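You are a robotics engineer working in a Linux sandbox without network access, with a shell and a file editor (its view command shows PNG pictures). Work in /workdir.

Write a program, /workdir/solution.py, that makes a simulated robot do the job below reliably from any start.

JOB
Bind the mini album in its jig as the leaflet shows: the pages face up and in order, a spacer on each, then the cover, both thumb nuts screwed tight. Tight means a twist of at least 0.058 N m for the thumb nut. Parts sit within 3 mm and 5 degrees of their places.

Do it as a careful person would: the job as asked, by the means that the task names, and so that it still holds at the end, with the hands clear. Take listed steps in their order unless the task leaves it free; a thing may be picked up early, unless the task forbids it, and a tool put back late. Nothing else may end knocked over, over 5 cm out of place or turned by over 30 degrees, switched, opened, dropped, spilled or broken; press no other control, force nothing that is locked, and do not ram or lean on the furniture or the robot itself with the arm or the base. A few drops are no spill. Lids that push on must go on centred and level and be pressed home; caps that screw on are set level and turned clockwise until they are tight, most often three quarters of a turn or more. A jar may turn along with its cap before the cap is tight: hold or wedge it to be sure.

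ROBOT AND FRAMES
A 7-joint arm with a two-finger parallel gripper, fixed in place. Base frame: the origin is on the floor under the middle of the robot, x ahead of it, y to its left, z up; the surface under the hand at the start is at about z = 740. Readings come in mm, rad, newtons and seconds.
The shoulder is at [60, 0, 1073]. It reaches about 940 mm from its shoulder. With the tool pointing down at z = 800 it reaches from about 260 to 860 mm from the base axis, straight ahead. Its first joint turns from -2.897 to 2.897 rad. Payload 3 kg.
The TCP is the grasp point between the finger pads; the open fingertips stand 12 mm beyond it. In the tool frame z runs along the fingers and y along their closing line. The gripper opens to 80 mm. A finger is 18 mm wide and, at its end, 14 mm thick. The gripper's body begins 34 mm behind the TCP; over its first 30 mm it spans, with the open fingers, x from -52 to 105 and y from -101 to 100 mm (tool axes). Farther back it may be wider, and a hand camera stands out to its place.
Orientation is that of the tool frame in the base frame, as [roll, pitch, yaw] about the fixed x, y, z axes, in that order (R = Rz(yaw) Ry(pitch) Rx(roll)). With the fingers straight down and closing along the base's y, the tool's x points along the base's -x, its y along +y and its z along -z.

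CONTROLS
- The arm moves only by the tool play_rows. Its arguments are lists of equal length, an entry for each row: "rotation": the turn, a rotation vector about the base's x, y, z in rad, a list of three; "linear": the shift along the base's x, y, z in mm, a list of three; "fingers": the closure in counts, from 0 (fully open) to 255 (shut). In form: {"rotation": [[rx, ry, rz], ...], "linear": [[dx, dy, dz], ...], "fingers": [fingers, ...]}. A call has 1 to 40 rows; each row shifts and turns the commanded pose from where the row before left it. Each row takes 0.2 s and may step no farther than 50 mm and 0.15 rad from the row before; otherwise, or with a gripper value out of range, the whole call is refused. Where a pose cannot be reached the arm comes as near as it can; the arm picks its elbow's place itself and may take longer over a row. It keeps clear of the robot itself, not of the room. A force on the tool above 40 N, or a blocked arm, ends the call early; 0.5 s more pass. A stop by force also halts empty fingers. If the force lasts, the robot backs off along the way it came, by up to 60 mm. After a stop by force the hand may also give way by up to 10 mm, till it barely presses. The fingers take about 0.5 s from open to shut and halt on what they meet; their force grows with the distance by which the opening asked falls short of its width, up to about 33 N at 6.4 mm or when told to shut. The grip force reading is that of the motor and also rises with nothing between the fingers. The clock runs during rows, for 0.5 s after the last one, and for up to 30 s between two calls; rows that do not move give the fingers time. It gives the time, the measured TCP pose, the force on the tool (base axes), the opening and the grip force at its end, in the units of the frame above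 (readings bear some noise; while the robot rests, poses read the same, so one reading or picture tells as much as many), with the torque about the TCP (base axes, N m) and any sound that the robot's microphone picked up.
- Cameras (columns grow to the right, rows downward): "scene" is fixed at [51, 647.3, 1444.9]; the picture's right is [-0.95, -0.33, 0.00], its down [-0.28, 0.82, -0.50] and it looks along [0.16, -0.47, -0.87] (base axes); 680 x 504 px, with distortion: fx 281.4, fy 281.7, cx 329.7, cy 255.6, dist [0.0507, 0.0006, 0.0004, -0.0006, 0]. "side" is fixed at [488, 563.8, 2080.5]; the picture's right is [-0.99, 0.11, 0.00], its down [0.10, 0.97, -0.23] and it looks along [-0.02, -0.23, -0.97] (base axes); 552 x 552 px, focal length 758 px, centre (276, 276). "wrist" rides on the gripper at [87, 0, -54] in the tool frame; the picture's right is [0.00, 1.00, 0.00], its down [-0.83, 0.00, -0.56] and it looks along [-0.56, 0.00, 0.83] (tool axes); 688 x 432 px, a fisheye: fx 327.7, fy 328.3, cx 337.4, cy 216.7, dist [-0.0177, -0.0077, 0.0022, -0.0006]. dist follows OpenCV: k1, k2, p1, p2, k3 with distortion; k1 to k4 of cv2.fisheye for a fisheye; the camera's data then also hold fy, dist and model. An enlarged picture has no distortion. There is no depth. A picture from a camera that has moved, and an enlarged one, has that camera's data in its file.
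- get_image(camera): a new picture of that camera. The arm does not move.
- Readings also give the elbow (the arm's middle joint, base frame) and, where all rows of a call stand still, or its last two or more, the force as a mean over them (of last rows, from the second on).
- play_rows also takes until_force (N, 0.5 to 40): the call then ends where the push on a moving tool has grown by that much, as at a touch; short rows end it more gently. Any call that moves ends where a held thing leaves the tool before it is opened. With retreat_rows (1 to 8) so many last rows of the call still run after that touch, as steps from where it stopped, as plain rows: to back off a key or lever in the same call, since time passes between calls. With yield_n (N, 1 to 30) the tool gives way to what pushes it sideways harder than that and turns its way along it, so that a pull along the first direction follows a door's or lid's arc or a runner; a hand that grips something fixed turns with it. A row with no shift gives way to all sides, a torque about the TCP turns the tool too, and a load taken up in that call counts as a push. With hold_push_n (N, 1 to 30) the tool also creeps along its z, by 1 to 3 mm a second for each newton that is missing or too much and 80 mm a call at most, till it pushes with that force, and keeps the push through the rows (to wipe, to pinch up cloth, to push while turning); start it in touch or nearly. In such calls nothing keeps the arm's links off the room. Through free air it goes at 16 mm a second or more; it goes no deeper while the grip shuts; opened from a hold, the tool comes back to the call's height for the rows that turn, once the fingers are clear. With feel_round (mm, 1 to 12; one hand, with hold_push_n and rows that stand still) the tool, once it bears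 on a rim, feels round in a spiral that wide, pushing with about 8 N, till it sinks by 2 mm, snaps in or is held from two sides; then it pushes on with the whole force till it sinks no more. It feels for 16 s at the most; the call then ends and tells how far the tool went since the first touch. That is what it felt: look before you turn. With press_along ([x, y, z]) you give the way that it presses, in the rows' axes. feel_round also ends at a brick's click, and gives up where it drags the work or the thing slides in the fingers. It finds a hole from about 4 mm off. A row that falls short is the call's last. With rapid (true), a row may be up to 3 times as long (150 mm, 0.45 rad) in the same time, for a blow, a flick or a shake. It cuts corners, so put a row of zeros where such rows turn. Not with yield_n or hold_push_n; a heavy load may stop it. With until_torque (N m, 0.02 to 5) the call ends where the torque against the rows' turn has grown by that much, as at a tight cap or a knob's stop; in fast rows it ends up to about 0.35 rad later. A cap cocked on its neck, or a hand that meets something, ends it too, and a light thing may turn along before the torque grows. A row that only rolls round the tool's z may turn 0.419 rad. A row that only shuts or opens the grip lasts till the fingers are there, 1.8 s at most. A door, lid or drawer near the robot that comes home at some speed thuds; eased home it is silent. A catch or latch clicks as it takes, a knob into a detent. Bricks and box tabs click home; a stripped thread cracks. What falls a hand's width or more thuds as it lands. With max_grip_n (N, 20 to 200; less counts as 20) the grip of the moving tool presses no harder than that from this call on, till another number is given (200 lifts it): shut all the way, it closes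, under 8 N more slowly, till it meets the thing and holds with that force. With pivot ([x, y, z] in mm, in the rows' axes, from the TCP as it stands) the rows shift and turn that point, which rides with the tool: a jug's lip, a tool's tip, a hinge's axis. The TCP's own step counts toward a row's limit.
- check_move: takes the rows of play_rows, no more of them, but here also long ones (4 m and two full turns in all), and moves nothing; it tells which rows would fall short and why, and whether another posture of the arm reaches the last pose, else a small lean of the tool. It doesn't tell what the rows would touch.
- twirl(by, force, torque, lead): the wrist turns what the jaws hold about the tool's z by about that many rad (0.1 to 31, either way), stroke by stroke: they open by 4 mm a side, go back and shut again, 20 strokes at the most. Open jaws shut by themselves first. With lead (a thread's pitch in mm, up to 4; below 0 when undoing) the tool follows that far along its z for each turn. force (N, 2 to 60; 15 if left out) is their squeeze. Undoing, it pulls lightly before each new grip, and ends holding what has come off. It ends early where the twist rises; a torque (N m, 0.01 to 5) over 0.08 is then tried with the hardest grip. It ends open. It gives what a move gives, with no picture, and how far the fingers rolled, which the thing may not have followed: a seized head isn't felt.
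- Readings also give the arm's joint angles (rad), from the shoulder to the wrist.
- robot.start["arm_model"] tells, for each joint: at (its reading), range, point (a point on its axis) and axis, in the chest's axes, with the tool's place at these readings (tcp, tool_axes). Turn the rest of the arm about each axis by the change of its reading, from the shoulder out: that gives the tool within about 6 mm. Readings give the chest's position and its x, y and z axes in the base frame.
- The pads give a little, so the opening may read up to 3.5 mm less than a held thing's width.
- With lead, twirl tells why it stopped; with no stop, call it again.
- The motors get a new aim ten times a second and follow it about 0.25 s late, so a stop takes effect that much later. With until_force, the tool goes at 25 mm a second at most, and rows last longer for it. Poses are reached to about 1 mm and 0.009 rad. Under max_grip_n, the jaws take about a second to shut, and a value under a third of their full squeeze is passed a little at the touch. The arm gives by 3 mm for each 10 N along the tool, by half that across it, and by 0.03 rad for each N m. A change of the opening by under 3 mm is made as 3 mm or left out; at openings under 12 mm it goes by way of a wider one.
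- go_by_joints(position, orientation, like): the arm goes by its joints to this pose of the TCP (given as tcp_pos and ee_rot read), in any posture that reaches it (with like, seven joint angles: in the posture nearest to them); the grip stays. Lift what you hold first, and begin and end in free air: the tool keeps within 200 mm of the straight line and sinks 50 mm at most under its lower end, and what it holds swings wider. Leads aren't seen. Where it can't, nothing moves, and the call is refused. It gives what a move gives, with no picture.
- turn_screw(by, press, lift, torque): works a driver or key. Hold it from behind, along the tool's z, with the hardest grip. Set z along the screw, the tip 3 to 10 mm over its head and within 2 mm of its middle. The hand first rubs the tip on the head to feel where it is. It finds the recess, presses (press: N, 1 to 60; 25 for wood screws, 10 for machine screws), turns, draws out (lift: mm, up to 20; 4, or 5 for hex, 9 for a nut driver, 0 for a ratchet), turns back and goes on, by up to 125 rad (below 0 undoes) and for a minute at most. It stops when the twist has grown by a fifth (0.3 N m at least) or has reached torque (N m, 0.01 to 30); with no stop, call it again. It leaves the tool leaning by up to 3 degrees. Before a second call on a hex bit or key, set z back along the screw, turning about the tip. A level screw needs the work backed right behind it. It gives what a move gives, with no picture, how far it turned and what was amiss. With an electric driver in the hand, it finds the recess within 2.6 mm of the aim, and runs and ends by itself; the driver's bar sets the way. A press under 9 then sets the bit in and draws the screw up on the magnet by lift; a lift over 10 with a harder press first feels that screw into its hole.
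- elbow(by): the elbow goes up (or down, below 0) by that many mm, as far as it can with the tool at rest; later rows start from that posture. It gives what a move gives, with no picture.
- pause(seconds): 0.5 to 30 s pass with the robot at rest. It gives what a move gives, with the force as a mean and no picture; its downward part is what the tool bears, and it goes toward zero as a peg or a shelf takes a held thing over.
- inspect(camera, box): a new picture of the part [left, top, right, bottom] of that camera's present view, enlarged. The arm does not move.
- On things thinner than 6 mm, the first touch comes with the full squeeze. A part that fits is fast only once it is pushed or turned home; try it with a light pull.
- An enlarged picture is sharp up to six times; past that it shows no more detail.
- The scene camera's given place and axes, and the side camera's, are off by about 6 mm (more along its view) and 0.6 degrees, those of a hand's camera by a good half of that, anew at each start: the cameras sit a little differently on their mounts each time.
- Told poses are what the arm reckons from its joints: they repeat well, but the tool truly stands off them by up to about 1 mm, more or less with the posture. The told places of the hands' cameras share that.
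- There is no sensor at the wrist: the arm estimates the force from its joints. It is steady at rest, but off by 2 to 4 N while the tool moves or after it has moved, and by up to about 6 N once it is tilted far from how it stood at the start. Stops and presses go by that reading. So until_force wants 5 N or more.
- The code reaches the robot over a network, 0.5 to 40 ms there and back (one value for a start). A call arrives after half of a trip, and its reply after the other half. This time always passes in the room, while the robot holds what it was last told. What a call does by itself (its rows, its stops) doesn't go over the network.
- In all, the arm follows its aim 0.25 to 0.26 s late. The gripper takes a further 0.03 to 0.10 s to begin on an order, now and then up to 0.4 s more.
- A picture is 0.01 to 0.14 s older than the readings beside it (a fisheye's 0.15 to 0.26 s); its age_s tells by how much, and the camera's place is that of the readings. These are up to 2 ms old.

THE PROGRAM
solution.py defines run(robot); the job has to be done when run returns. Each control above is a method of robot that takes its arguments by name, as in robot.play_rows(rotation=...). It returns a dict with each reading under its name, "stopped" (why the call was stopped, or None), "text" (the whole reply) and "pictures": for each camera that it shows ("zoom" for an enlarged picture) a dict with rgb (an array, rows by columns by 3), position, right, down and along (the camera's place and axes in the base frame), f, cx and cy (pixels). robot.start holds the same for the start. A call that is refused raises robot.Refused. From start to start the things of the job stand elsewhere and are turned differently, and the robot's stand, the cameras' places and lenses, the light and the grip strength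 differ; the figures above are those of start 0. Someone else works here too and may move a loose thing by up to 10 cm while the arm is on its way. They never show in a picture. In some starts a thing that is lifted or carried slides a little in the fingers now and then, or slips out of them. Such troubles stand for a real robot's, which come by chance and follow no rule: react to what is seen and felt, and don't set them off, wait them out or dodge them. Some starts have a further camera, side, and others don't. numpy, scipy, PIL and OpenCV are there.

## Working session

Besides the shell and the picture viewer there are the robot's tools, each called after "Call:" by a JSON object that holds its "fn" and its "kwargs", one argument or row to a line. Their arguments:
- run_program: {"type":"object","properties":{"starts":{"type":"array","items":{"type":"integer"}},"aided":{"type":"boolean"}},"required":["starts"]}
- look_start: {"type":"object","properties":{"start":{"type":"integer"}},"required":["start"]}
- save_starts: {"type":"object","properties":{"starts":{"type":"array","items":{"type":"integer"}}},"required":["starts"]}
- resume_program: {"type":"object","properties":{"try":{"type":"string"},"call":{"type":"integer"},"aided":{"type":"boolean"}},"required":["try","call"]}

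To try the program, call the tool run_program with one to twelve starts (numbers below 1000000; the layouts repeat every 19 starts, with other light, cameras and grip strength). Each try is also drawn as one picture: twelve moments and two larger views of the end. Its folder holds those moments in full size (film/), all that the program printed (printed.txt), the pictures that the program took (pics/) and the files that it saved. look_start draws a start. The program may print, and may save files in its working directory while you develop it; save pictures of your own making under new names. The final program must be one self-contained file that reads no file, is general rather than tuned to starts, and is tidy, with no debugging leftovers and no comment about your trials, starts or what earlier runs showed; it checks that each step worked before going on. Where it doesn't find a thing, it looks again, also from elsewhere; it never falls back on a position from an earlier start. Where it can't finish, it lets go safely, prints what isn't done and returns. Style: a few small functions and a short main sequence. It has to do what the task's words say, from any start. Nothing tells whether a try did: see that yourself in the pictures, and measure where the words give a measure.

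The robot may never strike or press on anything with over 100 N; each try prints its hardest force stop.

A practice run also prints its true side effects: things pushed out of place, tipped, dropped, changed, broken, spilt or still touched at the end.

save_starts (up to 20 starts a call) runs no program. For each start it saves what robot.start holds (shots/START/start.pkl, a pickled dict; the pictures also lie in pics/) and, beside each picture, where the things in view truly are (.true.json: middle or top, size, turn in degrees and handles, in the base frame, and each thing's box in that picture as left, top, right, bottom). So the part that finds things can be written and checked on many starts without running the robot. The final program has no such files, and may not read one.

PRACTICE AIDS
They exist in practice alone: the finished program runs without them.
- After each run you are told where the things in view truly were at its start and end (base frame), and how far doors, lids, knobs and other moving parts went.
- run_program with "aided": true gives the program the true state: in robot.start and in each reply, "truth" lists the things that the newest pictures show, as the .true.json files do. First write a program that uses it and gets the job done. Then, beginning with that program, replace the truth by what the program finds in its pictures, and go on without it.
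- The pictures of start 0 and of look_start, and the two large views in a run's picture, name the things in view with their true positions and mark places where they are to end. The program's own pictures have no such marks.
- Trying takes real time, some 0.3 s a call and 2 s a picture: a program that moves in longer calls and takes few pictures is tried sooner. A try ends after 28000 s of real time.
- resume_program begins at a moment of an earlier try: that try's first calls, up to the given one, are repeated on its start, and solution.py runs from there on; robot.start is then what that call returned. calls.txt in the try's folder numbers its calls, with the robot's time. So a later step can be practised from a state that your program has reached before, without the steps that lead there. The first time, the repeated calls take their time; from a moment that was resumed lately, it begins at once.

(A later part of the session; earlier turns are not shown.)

Call:
{"fn": "run_program", "kwargs": {
  "starts": [201,202,203,204,205,206,207,208,209,210,211,212]
}}

```text
start 201: the program ran to its end; ended at 978 s after 359 calls; force stops 0; side effects: none; picture: runs/038_start201/film.png
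truly, at the start (base frame, mm): heart page middle [408.0, 21.0, 755.0], turned -81.0 degrees; spacer strip middle [313.0, -175.0, 754.0], turned -82.0 degrees; star page middle [321.0, -450.0, 755.0], turned -87.0 degrees; spacer strip middle [347.0, -170.0, 754.0], turned -82.0 degrees; leaf page middle [319.0, 10.0, 755.0], turned -84.0 degrees; spacer strip middle [381.0, -166.0, 754.0], turned -82.0 degrees; butterfly page middle [499.0, -430.0, 755.0], turned -81.0 degrees; spacer strip middle [414.0, -161.0, 754.0], turned -82.0 degrees; flower page middle [497.0, 32.0, 755.0], turned -85.0 degrees; spacer strip middle [448.0, -157.0, 754.0], turned -82.0 degrees; album cover middle [410.0, -440.0, 753.0], turned -83.0 degrees; thumb nut middle [617.0, -265.0, 746.0], turned 136.0 degrees; thumb nut middle [461.0, -276.0, 746.0], turned -70.0 degrees; page rest middle [408.0, 21.0, 746.0], turned -83.0 degrees; spacer rest middle [381.0, -166.0, 746.0], turned -82.0 degrees
truly, at the end (base frame, mm): heart page middle [528.0, -213.0, 762.0], turned -90.0 degrees; spacer strip middle [549.0, -213.0, 763.0], turned -90.0 degrees; star page middle [528.0, -213.0, 768.0], turned -90.0 degrees; spacer strip middle [549.0, -213.0, 781.0], turned -90.0 degrees; leaf page middle [528.0, -213.0, 774.0], turned -90.0 degrees; spacer strip middle [549.0, -213.0, 769.0], turned -90.0 degrees; butterfly page middle [528.0, -213.0, 780.0], turned -90.0 degrees; spacer strip middle [549.0, -213.0, 775.0], turned -90.0 degrees; flower page middle [528.0, -213.0, 785.0], turned -90.0 degrees; spacer strip middle [549.0, -213.0, 786.0], turned -90.0 degrees; album cover middle [528.0, -213.0, 790.0], turned -90.0 degrees; thumb nut middle [549.0, -258.0, 797.0], turned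 -10.0 degrees; thumb nut middle [549.0, -168.0, 797.0], turned 127.0 degrees; album back middle [528.0, -213.0, 778.0], turned -90.0 degrees; spacer rest middle [381.0, -166.0, 746.0], turned -82.0 degrees; page rest middle [408.0, 21.0, 746.0], turned -83.0 degrees

start 202: the program ran to its end; ended at 1076 s after 417 calls; force stops 0; side effects: none; picture: runs/038_start202/film.png
truly, at the start (base frame, mm): heart page middle [244.0, 491.0, 755.0], turned -43.0 degrees; spacer strip middle [359.0, 151.0, 754.0], turned -22.0 degrees; star page middle [495.0, 59.0, 755.0], turned -47.0 degrees; spacer strip middle [371.0, 183.0, 754.0], turned -22.0 degrees; leaf page middle [180.0, 427.0, 755.0], turned -46.0 degrees; spacer strip middle [384.0, 214.0, 754.0], turned -22.0 degrees; butterfly page middle [620.0, 188.0, 755.0], turned -41.0 degrees; spacer strip middle [396.0, 246.0, 754.0], turned -22.0 degrees; flower page middle [307.0, 555.0, 755.0], turned -47.0 degrees; spacer strip middle [409.0, 278.0, 754.0], turned -22.0 degrees; album cover middle [558.0, 124.0, 753.0], turned -43.0 degrees; thumb nut middle [486.0, 470.0, 746.0], turned -115.0 degrees; thumb nut middle [711.0, 389.0, 746.0], turned -80.0 degrees; page rest middle [244.0, 491.0, 746.0], turned -45.0 degrees
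truly, at the end (base frame, mm): heart page middle [453.0, 364.0, 762.0], turned -45.0 degrees; spacer strip middle [468.0, 379.0, 763.0], turned -45.0 degrees; star page middle [453.0, 364.0, 768.0], turned -45.0 degrees; spacer strip middle [468.0, 379.0, 769.0], turned -45.0 degrees; leaf page middle [453.0, 364.0, 774.0], turned -45.0 degrees; spacer strip middle [468.0, 379.0, 781.0], turned -45.0 degrees; butterfly page middle [453.0, 364.0, 780.0], turned -44.0 degrees; spacer strip middle [468.0, 379.0, 775.0], turned -45.0 degrees; flower page middle [453.0, 364.0, 785.0], turned -44.0 degrees; spacer strip middle [468.0, 379.0, 786.0], turned -45.0 degrees; album cover middle [453.0, 364.0, 790.0], turned -45.0 degrees; thumb nut middle [436.0, 411.0, 797.0], turned 96.0 degrees; thumb nut middle [500.0, 347.0, 797.0], turned 48.0 degrees; album back middle [453.0, 364.0, 778.0], turned -45.0 degrees; spacer rest middle [384.0, 214.0, 746.0], turned -22.0 degrees; page rest middle [558.0, 124.0, 746.0], turned -44.0 degrees

start 203: the program ran to its end; ended at 970 s after 359 calls; force stops 0; side effects: none; picture: runs/038_start203/film.png
truly, at the start (base frame, mm): heart page middle [271.0, 460.0, 755.0], turned -51.0 degrees; spacer strip middle [302.0, 237.0, 754.0], turned -46.0 degrees; star page middle [462.0, 80.0, 755.0], turned -50.0 degrees; spacer strip middle [326.0, 261.0, 754.0], turned -46.0 degrees; leaf page middle [199.0, 406.0, 755.0], turned -54.0 degrees; spacer strip middle [351.0, 284.0, 754.0], turned -46.0 degrees; butterfly page middle [594.0, 202.0, 755.0], turned -44.0 degrees; spacer strip middle [375.0, 308.0, 754.0], turned -46.0 degrees; flower page middle [344.0, 514.0, 755.0], turned -55.0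 degrees; spacer strip middle [400.0, 332.0, 754.0], turned -46.0 degrees; album cover middle [528.0, 141.0, 753.0], turned -46.0 degrees; thumb nut middle [547.0, 438.0, 746.0], turned 33.0 degrees; thumb nut middle [509.0, 421.0, 746.0], turned -65.0 degrees; page rest middle [271.0, 460.0, 746.0], turned -53.0 degrees; spacer rest middle [350.0, 284.0, 746.0], turned -46.0 degrees; album back middle [453.0, 364.0, 778.0], turned -45.0 degrees
truly, at the end (base frame, mm): heart page middle [453.0, 364.0, 762.0], turned -45.0 degrees; spacer strip middle [468.0, 379.0, 769.0], turned -45.0 degrees; star page middle [453.0, 364.0, 768.0], turned -45.0 degrees; spacer strip middle [468.0, 379.0, 775.0], turned -45.0 degrees; leaf page middle [454.0, 364.0, 774.0], turned -45.0 degrees; spacer strip middle [468.0, 379.0, 763.0], turned -45.0 degrees; butterfly page middle [453.0, 364.0, 780.0], turned -45.0 degrees; spacer strip middle [468.0, 379.0, 781.0], turned -45.0 degrees; flower page middle [453.0, 364.0, 785.0], turned -45.0 degrees; spacer strip middle [468.0, 379.0, 786.0], turned -45.0 degrees; album cover middle [453.0, 364.0, 790.0], turned -45.0 degrees; thumb nut middle [500.0, 347.0, 797.0], turned -129.0 degrees; thumb nut middle [437.0, 411.0, 797.0], turned 145.0 degrees; album back middle [454.0, 364.0, 778.0], turned -45.0 degrees; spacer rest middle [350.0, 284.0, 746.0], turned -46.0 degrees; page rest middle [528.0, 141.0, 746.0], turned -47.0 degrees

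start 204: the program ran to its end; ended at 949 s after 354 calls; force stops 0; side effects: none; picture: runs/038_start204/film.png
truly, at the start (base frame, mm): heart page middle [387.0, 378.0, 755.0], turned -44.0 degrees; spacer strip middle [368.0, 148.0, 754.0], turned -56.0 degrees; star page middle [639.0, 22.0, 755.0], turned -47.0 degrees; spacer strip middle [396.0, 167.0, 754.0], turned -56.0 degrees; leaf page middle [322.0, 315.0, 755.0], turned -47.0 degrees; spacer strip middle [424.0, 186.0, 754.0], turned -56.0 degrees; butterfly page middle [764.0, 151.0, 755.0], turned -41.0 degrees; spacer strip middle [452.0, 205.0, 754.0], turned -56.0 degrees; flower page middle [451.0, 440.0, 755.0], turned -48.0 degrees; spacer strip middle [480.0, 225.0, 754.0], turned -56.0 degrees; album cover middle [702.0, 86.0, 753.0], turned -43.0 degrees; thumb nut middle [245.0, 379.0, 746.0], turned -103.0 degrees; thumb nut middle [540.0, 110.0, 746.0], turned 158.0 degrees; spacer rest middle [424.0, 186.0, 746.0], turned -56.0 degrees; page rest middle [702.0, 86.0, 746.0], turned -44.0 degrees
truly, at the end (base frame, mm): heart page middle [559.0, 258.0, 762.0], turned -45.0 degrees; spacer strip middle [574.0, 273.0, 763.0], turned -45.0 degrees; star page middle [559.0, 258.0, 768.0], turned -46.0 degrees; spacer strip middle [574.0, 273.0, 769.0], turned -45.0 degrees; leaf page middle [559.0, 258.0, 774.0], turned -46.0 degrees; spacer strip middle [574.0, 273.0, 775.0], turned -45.0 degrees; butterfly page middle [559.0, 258.0, 780.0], turned -45.0 degrees; spacer strip middle [574.0, 273.0, 781.0], turned -45.0 degrees; flower page middle [559.0, 258.0, 785.0], turned -46.0 degrees; spacer strip middle [574.0, 273.0, 786.0], turned -45.0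 degrees; album cover middle [559.0, 258.0, 790.0], turned -45.0 degrees; thumb nut middle [543.0, 305.0, 797.0], turned 53.0 degrees; thumb nut middle [606.0, 241.0, 797.0], turned -4.0 degrees; album back middle [559.0, 258.0, 778.0], turned -45.0 degrees; spacer rest middle [424.0, 186.0, 746.0], turned -56.0 degrees; page rest middle [702.0, 86.0, 746.0], turned -44.0 degrees

start 205: the program ran to its end; ended at 1001 s after 381 calls; force stops 0; side effects: none; picture: runs/038_start205/film.png
truly, at the start (base frame, mm): heart page middle [383.0, -210.0, 755.0], turned -139.0 degrees; spacer strip middle [174.0, -274.0, 754.0], turned -127.0 degrees; star page middle [10.0, -488.0, 755.0], turned -141.0 degrees; spacer strip middle [201.0, -295.0, 754.0], turned -127.0 degrees; leaf page middle [326.0, -140.0, 755.0], turned -142.0 degrees; spacer strip middle [228.0, -315.0, 754.0], turned -127.0 degrees; butterfly page middle [131.0, -621.0, 755.0], turned -135.0 degrees; spacer strip middle [256.0, -336.0, 754.0], turned -127.0 degrees; flower page middle [440.0, -279.0, 755.0], turned -143.0 degrees; spacer strip middle [283.0, -357.0, 754.0], turned -127.0 degrees; album cover middle [71.0, -554.0, 753.0], turned -137.0 degrees; thumb nut middle [307.0, -540.0, 746.0], turned -48.0 degrees; thumb nut middle [106.0, -351.0, 746.0], turned 149.0 degrees; page rest middle [383.0, -210.0, 746.0], turned -141.0 degrees; pine tree card middle [821.0, -74.0, 791.0], turned -135.0 degrees; spacer rest middle [228.0, -315.0, 746.0], turned -127.0 degrees
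truly, at the end (base frame, mm): heart page middle [293.0, -453.0, 762.0], turned -135.0 degrees; spacer strip middle [308.0, -468.0, 763.0], turned -135.0 degrees; star page middle [293.0, -453.0, 768.0], turned -135.0 degrees; spacer strip middle [308.0, -468.0, 769.0], turned -135.0 degrees; leaf page middle [293.0, -453.0, 774.0], turned -135.0 degrees; spacer strip middle [308.0, -468.0, 775.0], turned -135.0 degrees; butterfly page middle [293.0, -454.0, 780.0], turned -135.0 degrees; spacer strip middle [308.0, -468.0, 781.0], turned -135.0 degrees; flower page middle [293.0, -453.0, 785.0], turned -135.0 degrees; spacer strip middle [308.0, -468.0, 786.0], turned -135.0 degrees; album cover middle [293.0, -453.0, 790.0], turned -135.0 degrees; thumb nut middle [340.0, -436.0, 797.0], turned 160.0 degrees; thumb nut middle [276.0, -500.0, 797.0], turned 48.0 degrees; album back middle [293.0, -454.0, 778.0], turned -135.0 degrees; spacer rest middle [228.0, -315.0, 746.0], turned -127.0 degrees; page rest middle [71.0, -554.0, 746.0], turned -138.0 degrees

start 206: the program ran to its end; ended at 978 s after 357 calls; force stops 0; side effects: none; picture: runs/038_start206/film.png
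truly, at the start (base frame, mm): heart page middle [445.0, 432.0, 755.0], turned -27.0 degrees; spacer strip middle [471.0, 156.0, 754.0], turned -34.0 degrees; star page middle [620.0, 52.0, 755.0], turned -53.0 degrees; spacer strip middle [490.0, 185.0, 754.0], turned -34.0 degrees; leaf page middle [401.0, 354.0, 755.0], turned -30.0 degrees; spacer strip middle [509.0, 213.0, 754.0], turned -34.0 degrees; butterfly page middle [758.0, 167.0, 755.0], turned -47.0 degrees; spacer strip middle [528.0, 241.0, 754.0], turned -34.0 degrees; flower page middle [489.0, 511.0, 755.0], turned -31.0 degrees; spacer strip middle [546.0, 270.0, 754.0], turned -34.0 degrees; album cover middle [689.0, 110.0, 753.0], turned -49.0 degrees; thumb nut middle [636.0, 457.0, 746.0], turned 44.0 degrees; thumb nut middle [734.0, 384.0, 746.0], turned 55.0 degrees; page rest middle [445.0, 432.0, 746.0], turned -29.0 degrees
truly, at the end (base frame, mm): heart page middle [630.0, 328.0, 762.0], turned -45.0 degrees; spacer strip middle [645.0, 343.0, 763.0], turned -45.0 degrees; star page middle [631.0, 328.0, 768.0], turned -45.0 degrees; spacer strip middle [645.0, 343.0, 769.0], turned -45.0 degrees; leaf page middle [630.0, 328.0, 774.0], turned -45.0 degrees; spacer strip middle [645.0, 343.0, 781.0], turned -45.0 degrees; butterfly page middle [630.0, 328.0, 780.0], turned -45.0 degrees; spacer strip middle [645.0, 343.0, 786.0], turned -45.0 degrees; flower page middle [630.0, 328.0, 785.0], turned -45.0 degrees; spacer strip middle [645.0, 343.0, 775.0], turned -45.0 degrees; album cover middle [630.0, 328.0, 790.0], turned -45.0 degrees; thumb nut middle [677.0, 311.0, 797.0], turned -101.0 degrees; thumb nut middle [613.0, 375.0, 797.0], turned 109.0 degrees; album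 back middle [630.0, 328.0, 778.0], turned -45.0 degrees; spacer rest middle [509.0, 213.0, 746.0], turned -34.0 degrees; page rest middle [689.0, 110.0, 746.0], turned -50.0 degrees

start 207: the program ran to its end; ended at 1229 s after 456 calls; force stops 0; side effects: none; picture: runs/038_start207/film.png
truly, at the start (base frame, mm): heart page middle [378.0, 542.0, 755.0], turned -52.0 degrees; spacer strip middle [408.0, 242.0, 754.0], turned -42.0 degrees; star page middle [595.0, 122.0, 755.0], turned -47.0 degrees; spacer strip middle [431.0, 267.0, 754.0], turned -42.0 degrees; leaf page middle [305.0, 489.0, 755.0], turned -55.0 degrees; spacer strip middle [454.0, 293.0, 754.0], turned -42.0 degrees; butterfly page middle [720.0, 252.0, 755.0], turned -41.0 degrees; spacer strip middle [476.0, 318.0, 754.0], turned -42.0 degrees; flower page middle [451.0, 595.0, 755.0], turned -56.0 degrees; spacer strip middle [499.0, 343.0, 754.0], turned -42.0 degrees; album cover middle [658.0, 187.0, 753.0], turned -43.0 degrees; thumb nut middle [528.0, 519.0, 746.0], turned -30.0 degrees; thumb nut middle [458.0, 446.0, 746.0], turned -109.0 degrees; spacer rest middle [454.0, 293.0, 746.0], turned -42.0 degrees; page rest middle [658.0, 187.0, 746.0], turned -44.0 degrees
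truly, at the end (base frame, mm): heart page middle [560.0, 400.0, 762.0], turned -45.0 degrees; spacer strip middle [574.0, 414.0, 763.0], turned -45.0 degrees; star page middle [560.0, 400.0, 768.0], turned -45.0 degrees; spacer strip middle [574.0, 414.0, 775.0], turned -45.0 degrees; leaf page middle [560.0, 399.0, 774.0], turned -45.0 degrees; spacer strip middle [574.0, 414.0, 781.0], turned -45.0 degrees; butterfly page middle [560.0, 400.0, 780.0], turned -45.0 degrees; spacer strip middle [574.0, 414.0, 769.0], turned -45.0 degrees; flower page middle [560.0, 400.0, 785.0], turned -45.0 degrees; spacer strip middle [574.0, 414.0, 786.0], turned -45.0 degrees; album cover middle [560.0, 399.0, 790.0], turned -45.0 degrees; thumb nut middle [543.0, 446.0, 797.0], turned 139.0 degrees; thumb nut middle [606.0, 383.0, 797.0], turned 156.0 degrees; album back middle [560.0, 400.0, 778.0], turned -45.0 degrees; spacer rest middle [454.0, 293.0, 746.0], turned -42.0 degrees; page rest middle [378.0, 542.0, 746.0], turned -54.0 degrees

start 208: the program ran to its end; ended at 947 s after 346 calls; force stops 0; side effects: none; picture: runs/038_start208/film.png
truly, at the start (base frame, mm): heart page middle [382.0, 455.0, 755.0], turned -56.0 degrees; spacer strip middle [421.0, 144.0, 754.0], turned -41.0 degrees; star page middle [590.0, 36.0, 755.0], turned -53.0 degrees; spacer strip middle [444.0, 170.0, 754.0], turned -41.0 degrees; leaf page middle [306.0, 407.0, 755.0], turned -59.0 degrees; spacer strip middle [466.0, 195.0, 754.0], turned -41.0 degrees; butterfly page middle [729.0, 151.0, 755.0], turned -47.0 degrees; spacer strip middle [489.0, 221.0, 754.0], turned -41.0 degrees; flower page middle [458.0, 502.0, 755.0], turned -60.0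 degrees; spacer strip middle [511.0, 246.0, 754.0], turned -41.0 degrees; album cover middle [660.0, 93.0, 753.0], turned -49.0 degrees; thumb nut middle [619.0, 402.0, 746.0], turned 36.0 degrees; thumb nut middle [782.0, 210.0, 746.0], turned -19.0 degrees; spacer rest middle [466.0, 195.0, 746.0], turned -41.0 degrees; album back middle [559.0, 329.0, 778.0], turned -45.0 degrees; page rest middle [382.0, 455.0, 746.0], turned -58.0 degrees
truly, at the end (base frame, mm): heart page middle [560.0, 329.0, 762.0], turned -45.0 degrees; spacer strip middle [574.0, 343.0, 775.0], turned -45.0 degrees; star page middle [560.0, 329.0, 768.0], turned -45.0 degrees; spacer strip middle [574.0, 343.0, 786.0], turned -45.0 degrees; leaf page middle [560.0, 329.0, 774.0], turned -45.0 degrees; spacer strip middle [574.0, 344.0, 781.0], turned -45.0 degrees; butterfly page middle [559.0, 329.0, 780.0], turned -45.0 degrees; spacer strip middle [574.0, 343.0, 763.0], turned -45.0 degrees; flower page middle [560.0, 329.0, 785.0], turned -45.0 degrees; spacer strip middle [574.0, 344.0, 769.0], turned -45.0 degrees; album cover middle [560.0, 328.0, 790.0], turned -45.0 degrees; thumb nut middle [606.0, 312.0, 797.0], turned -150.0 degrees; thumb nut middle [543.0, 376.0, 797.0], turned -98.0 degrees; album back middle [559.0, 329.0, 778.0], turned -45.0 degrees; page rest middle [382.0, 455.0, 746.0], turned -58.0 degrees; spacer rest middle [466.0, 195.0, 746.0], turned -41.0 degrees

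start 209: the program ran to its end; ended at 1129 s after 435 calls; force stops 0; side effects: none; picture: runs/038_start209/film.png
truly, at the start (base frame, mm): heart page middle [331.0, 414.0, 755.0], turned -29.0 degrees; spacer strip middle [408.0, 176.0, 754.0], turned -37.0 degrees; star page middle [570.0, 105.0, 755.0], turned -64.0 degrees; spacer strip middle [428.0, 204.0, 754.0], turned -37.0 degrees; leaf page middle [285.0, 337.0, 755.0], turned -32.0 degrees; spacer strip middle [449.0, 231.0, 754.0], turned -37.0 degrees; butterfly page middle [726.0, 193.0, 755.0], turned -58.0 degrees; spacer strip middle [469.0, 258.0, 754.0], turned -37.0 degrees; flower page middle [377.0, 491.0, 755.0], turned -33.0 degrees; spacer strip middle [489.0, 285.0, 754.0], turned -37.0 degrees; album cover middle [648.0, 149.0, 753.0], turned -60.0 degrees; thumb nut middle [436.0, 554.0, 746.0], turned 18.0 degrees; thumb nut middle [597.0, 430.0, 746.0], turned 108.0 degrees; spacer rest middle [449.0, 231.0, 746.0], turned -37.0 degrees; page rest middle [648.0, 149.0, 746.0], turned -61.0 degrees; album back middle [559.0, 329.0, 778.0], turned -45.0 degrees
truly, at the end (base frame, mm): heart page middle [560.0, 329.0, 762.0], turned -45.0 degrees; spacer strip middle [574.0, 343.0, 763.0], turned -44.0 degrees; star page middle [559.0, 329.0, 768.0], turned -45.0 degrees; spacer strip middle [574.0, 344.0, 775.0], turned -44.0 degrees; leaf page middle [560.0, 329.0, 774.0], turned -45.0 degrees; spacer strip middle [574.0, 344.0, 781.0], turned -44.0 degrees; butterfly page middle [559.0, 329.0, 780.0], turned -44.0 degrees; spacer strip middle [574.0, 344.0, 769.0], turned -44.0 degrees; flower page middle [559.0, 329.0, 785.0], turned -44.0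 degrees; spacer strip middle [574.0, 344.0, 786.0], turned -44.0 degrees; album cover middle [559.0, 329.0, 790.0], turned -44.0 degrees; thumb nut middle [606.0, 312.0, 797.0], turned 163.0 degrees; thumb nut middle [542.0, 375.0, 797.0], turned -63.0 degrees; album back middle [559.0, 329.0, 778.0], turned -45.0 degrees; spacer rest middle [449.0, 231.0, 746.0], turned -37.0 degrees; page rest middle [648.0, 149.0, 746.0], turned -61.0 degrees

start 210: the program ran to its end; ended at 1056 s after 378 calls; force stops 0; side effects: none; picture: runs/038_start210/film.png
truly, at the start (base frame, mm): heart page middle [358.0, 368.0, 755.0], turned -47.0 degrees; spacer strip middle [434.0, 168.0, 754.0], turned -43.0 degrees; star page middle [607.0, 46.0, 755.0], turned -50.0 degrees; spacer strip middle [457.0, 193.0, 754.0], turned -43.0 degrees; leaf page middle [290.0, 309.0, 755.0], turned -50.0 degrees; spacer strip middle [480.0, 218.0, 754.0], turned -43.0 degrees; butterfly page middle [739.0, 168.0, 755.0], turned -44.0 degrees; spacer strip middle [504.0, 243.0, 754.0], turned -43.0 degrees; flower page middle [425.0, 428.0, 755.0], turned -51.0 degrees; spacer strip middle [527.0, 268.0, 754.0], turned -43.0 degrees; album cover middle [673.0, 107.0, 753.0], turned -46.0 degrees; thumb nut middle [482.0, 518.0, 746.0], turned -86.0 degrees; thumb nut middle [589.0, 406.0, 746.0], turned -87.0 degrees; spacer rest middle [480.0, 218.0, 746.0], turned -43.0 degrees; page rest middle [673.0, 107.0, 746.0], turned -47.0 degrees; album back middle [595.0, 293.0, 778.0], turned -45.0 degrees
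truly, at the end (base frame, mm): heart page middle [595.0, 294.0, 762.0], turned -45.0 degrees; spacer strip middle [610.0, 308.0, 763.0], turned -45.0 degrees; star page middle [595.0, 293.0, 768.0], turned -45.0 degrees; spacer strip middle [610.0, 308.0, 769.0], turned -45.0 degrees; leaf page middle [596.0, 293.0, 774.0], turned -45.0 degrees; spacer strip middle [610.0, 308.0, 775.0], turned -45.0 degrees; butterfly page middle [595.0, 294.0, 780.0], turned -45.0 degrees; spacer strip middle [610.0, 308.0, 781.0], turned -45.0 degrees; flower page middle [595.0, 294.0, 785.0], turned -45.0 degrees; spacer strip middle [610.0, 308.0, 786.0], turned -45.0 degrees; album cover middle [595.0, 293.0, 790.0], turned -45.0 degrees; thumb nut middle [642.0, 277.0, 797.0], turned 118.0 degrees; thumb nut middle [578.0, 340.0, 797.0], turned -69.0 degrees; album back middle [595.0, 293.0, 778.0], turned -45.0 degrees; spacer rest middle [480.0, 218.0, 746.0], turned -43.0 degrees; page rest middle [358.0, 368.0, 746.0], turned -49.0 degrees

start 211: the program ran to its end; ended at 991 s after 362 calls; force stops 0; side effects: none; picture: runs/038_start211/film.png
truly, at the start (base frame, mm): heart page middle [262.0, 381.0, 755.0], turned -42.0 degrees; spacer strip middle [362.0, 169.0, 754.0], turned -41.0 degrees; star page middle [532.0, 13.0, 755.0], turned -54.0 degrees; spacer strip middle [384.0, 194.0, 754.0], turned -41.0 degrees; leaf page middle [199.0, 316.0, 755.0], turned -45.0 degrees; spacer strip middle [407.0, 220.0, 754.0], turned -41.0 degrees; butterfly page middle [672.0, 125.0, 755.0], turned -48.0 degrees; spacer strip middle [429.0, 245.0, 754.0], turned -41.0 degrees; flower page middle [324.0, 445.0, 755.0], turned -46.0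 degrees; spacer strip middle [451.0, 271.0, 754.0], turned -41.0 degrees; album cover middle [602.0, 69.0, 753.0], turned -50.0 degrees; thumb nut middle [648.0, 286.0, 746.0], turned 63.0 degrees; thumb nut middle [497.0, 160.0, 746.0], turned 32.0 degrees; page rest middle [262.0, 381.0, 746.0], turned -44.0 degrees; album back middle [524.0, 293.0, 778.0], turned -45.0 degrees; spacer rest middle [407.0, 220.0, 746.0], turned -41.0 degrees
truly, at the end (base frame, mm): heart page middle [524.0, 294.0, 762.0], turned -45.0 degrees; spacer strip middle [539.0, 308.0, 763.0], turned -45.0 degrees; star page middle [524.0, 294.0, 768.0], turned -45.0 degrees; spacer strip middle [539.0, 308.0, 769.0], turned -45.0 degrees; leaf page middle [524.0, 293.0, 774.0], turned -45.0 degrees; spacer strip middle [539.0, 308.0, 781.0], turned -45.0 degrees; butterfly page middle [524.0, 293.0, 780.0], turned -45.0 degrees; spacer strip middle [539.0, 308.0, 775.0], turned -45.0 degrees; flower page middle [524.0, 293.0, 785.0], turned -45.0 degrees; spacer strip middle [539.0, 308.0, 786.0], turned -45.0 degrees; album cover middle [524.0, 293.0, 790.0], turned -45.0 degrees; thumb nut middle [507.0, 340.0, 797.0], turned -91.0 degrees; thumb nut middle [571.0, 276.0, 797.0], turned -128.0 degrees; album back middle [524.0, 293.0, 778.0], turned -45.0 degrees; spacer rest middle [407.0, 220.0, 746.0], turned -41.0 degrees; page rest middle [602.0, 69.0, 746.0], turned -51.0 degrees

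start 212: the program ran to its end; ended at 690 s after 350 calls; force stops 1, the hardest at 40 N; side effects: none; picture: runs/038_start212/film.png
truly, at the start (base frame, mm): heart page middle [-13.0, 483.0, 755.0], turned 13.0 degrees; spacer strip middle [180.0, 317.0, 754.0], turned -17.0 degrees; star page middle [411.0, 399.0, 755.0], turned -12.0 degrees; spacer strip middle [190.0, 350.0, 754.0], turned -17.0 degrees; leaf page middle [4.0, 395.0, 755.0], turned 10.0 degrees; spacer strip middle [200.0, 382.0, 754.0], turned -17.0 degrees; butterfly page middle [439.0, 577.0, 755.0], turned -6.0 degrees; spacer strip middle [210.0, 415.0, 754.0], turned -17.0 degrees; flower page middle [-30.0, 572.0, 755.0], turned 9.0 degrees; spacer strip middle [219.0, 448.0, 754.0], turned -17.0 degrees; album cover middle [425.0, 488.0, 753.0], turned -8.0 degrees; thumb nut middle [106.0, 447.0, 746.0], turned 7.0 degrees; thumb nut middle [230.0, 586.0, 746.0], turned -69.0 degrees; album back middle [213.0, 528.0, 778.0], turned 0.0 degrees; spacer rest middle [200.0, 382.0, 746.0], turned -17.0 degrees; page rest middle [425.0, 488.0, 746.0], turned -9.0 degrees
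truly, at the end (base frame, mm): heart page middle [214.0, 528.0, 762.0], turned 0.0 degrees; spacer strip middle [188.0, 374.0, 757.0], turned -12.0 degrees; star page middle [214.0, 527.0, 768.0], turned 0.0 degrees; spacer strip middle [214.0, 548.0, 769.0], turned 0.0 degrees; leaf page middle [214.0, 527.0, 774.0], turned 0.0 degrees; spacer strip middle [199.0, 383.0, 754.0], turned -15.0 degrees; butterfly page middle [214.0, 527.0, 779.0], turned 0.0 degrees; spacer strip middle [214.0, 548.0, 763.0], turned 0.0 degrees; flower page middle [-30.0, 572.0, 755.0], turned 9.0 degrees; spacer strip middle [214.0, 548.0, 775.0], turned 0.0 degrees; album cover middle [425.0, 488.0, 753.0], turned -8.0 degrees; thumb nut middle [106.0, 447.0, 746.0], turned 7.0 degrees; thumb nut middle [230.0, 586.0, 746.0], turned -69.0 degrees; album back middle [214.0, 527.0, 778.0], turned 0.0 degrees; page rest middle [425.0, 488.0, 746.0], turned -9.0 degrees; spacer rest middle [200.0, 382.0, 746.0], turned -17.0 degrees
Stopped: no spacer strip could be found and taken. Not done: spacer strip, flower page, spacer strip, album cover, thumb nut, thumb nut, last tightening of both nuts
```

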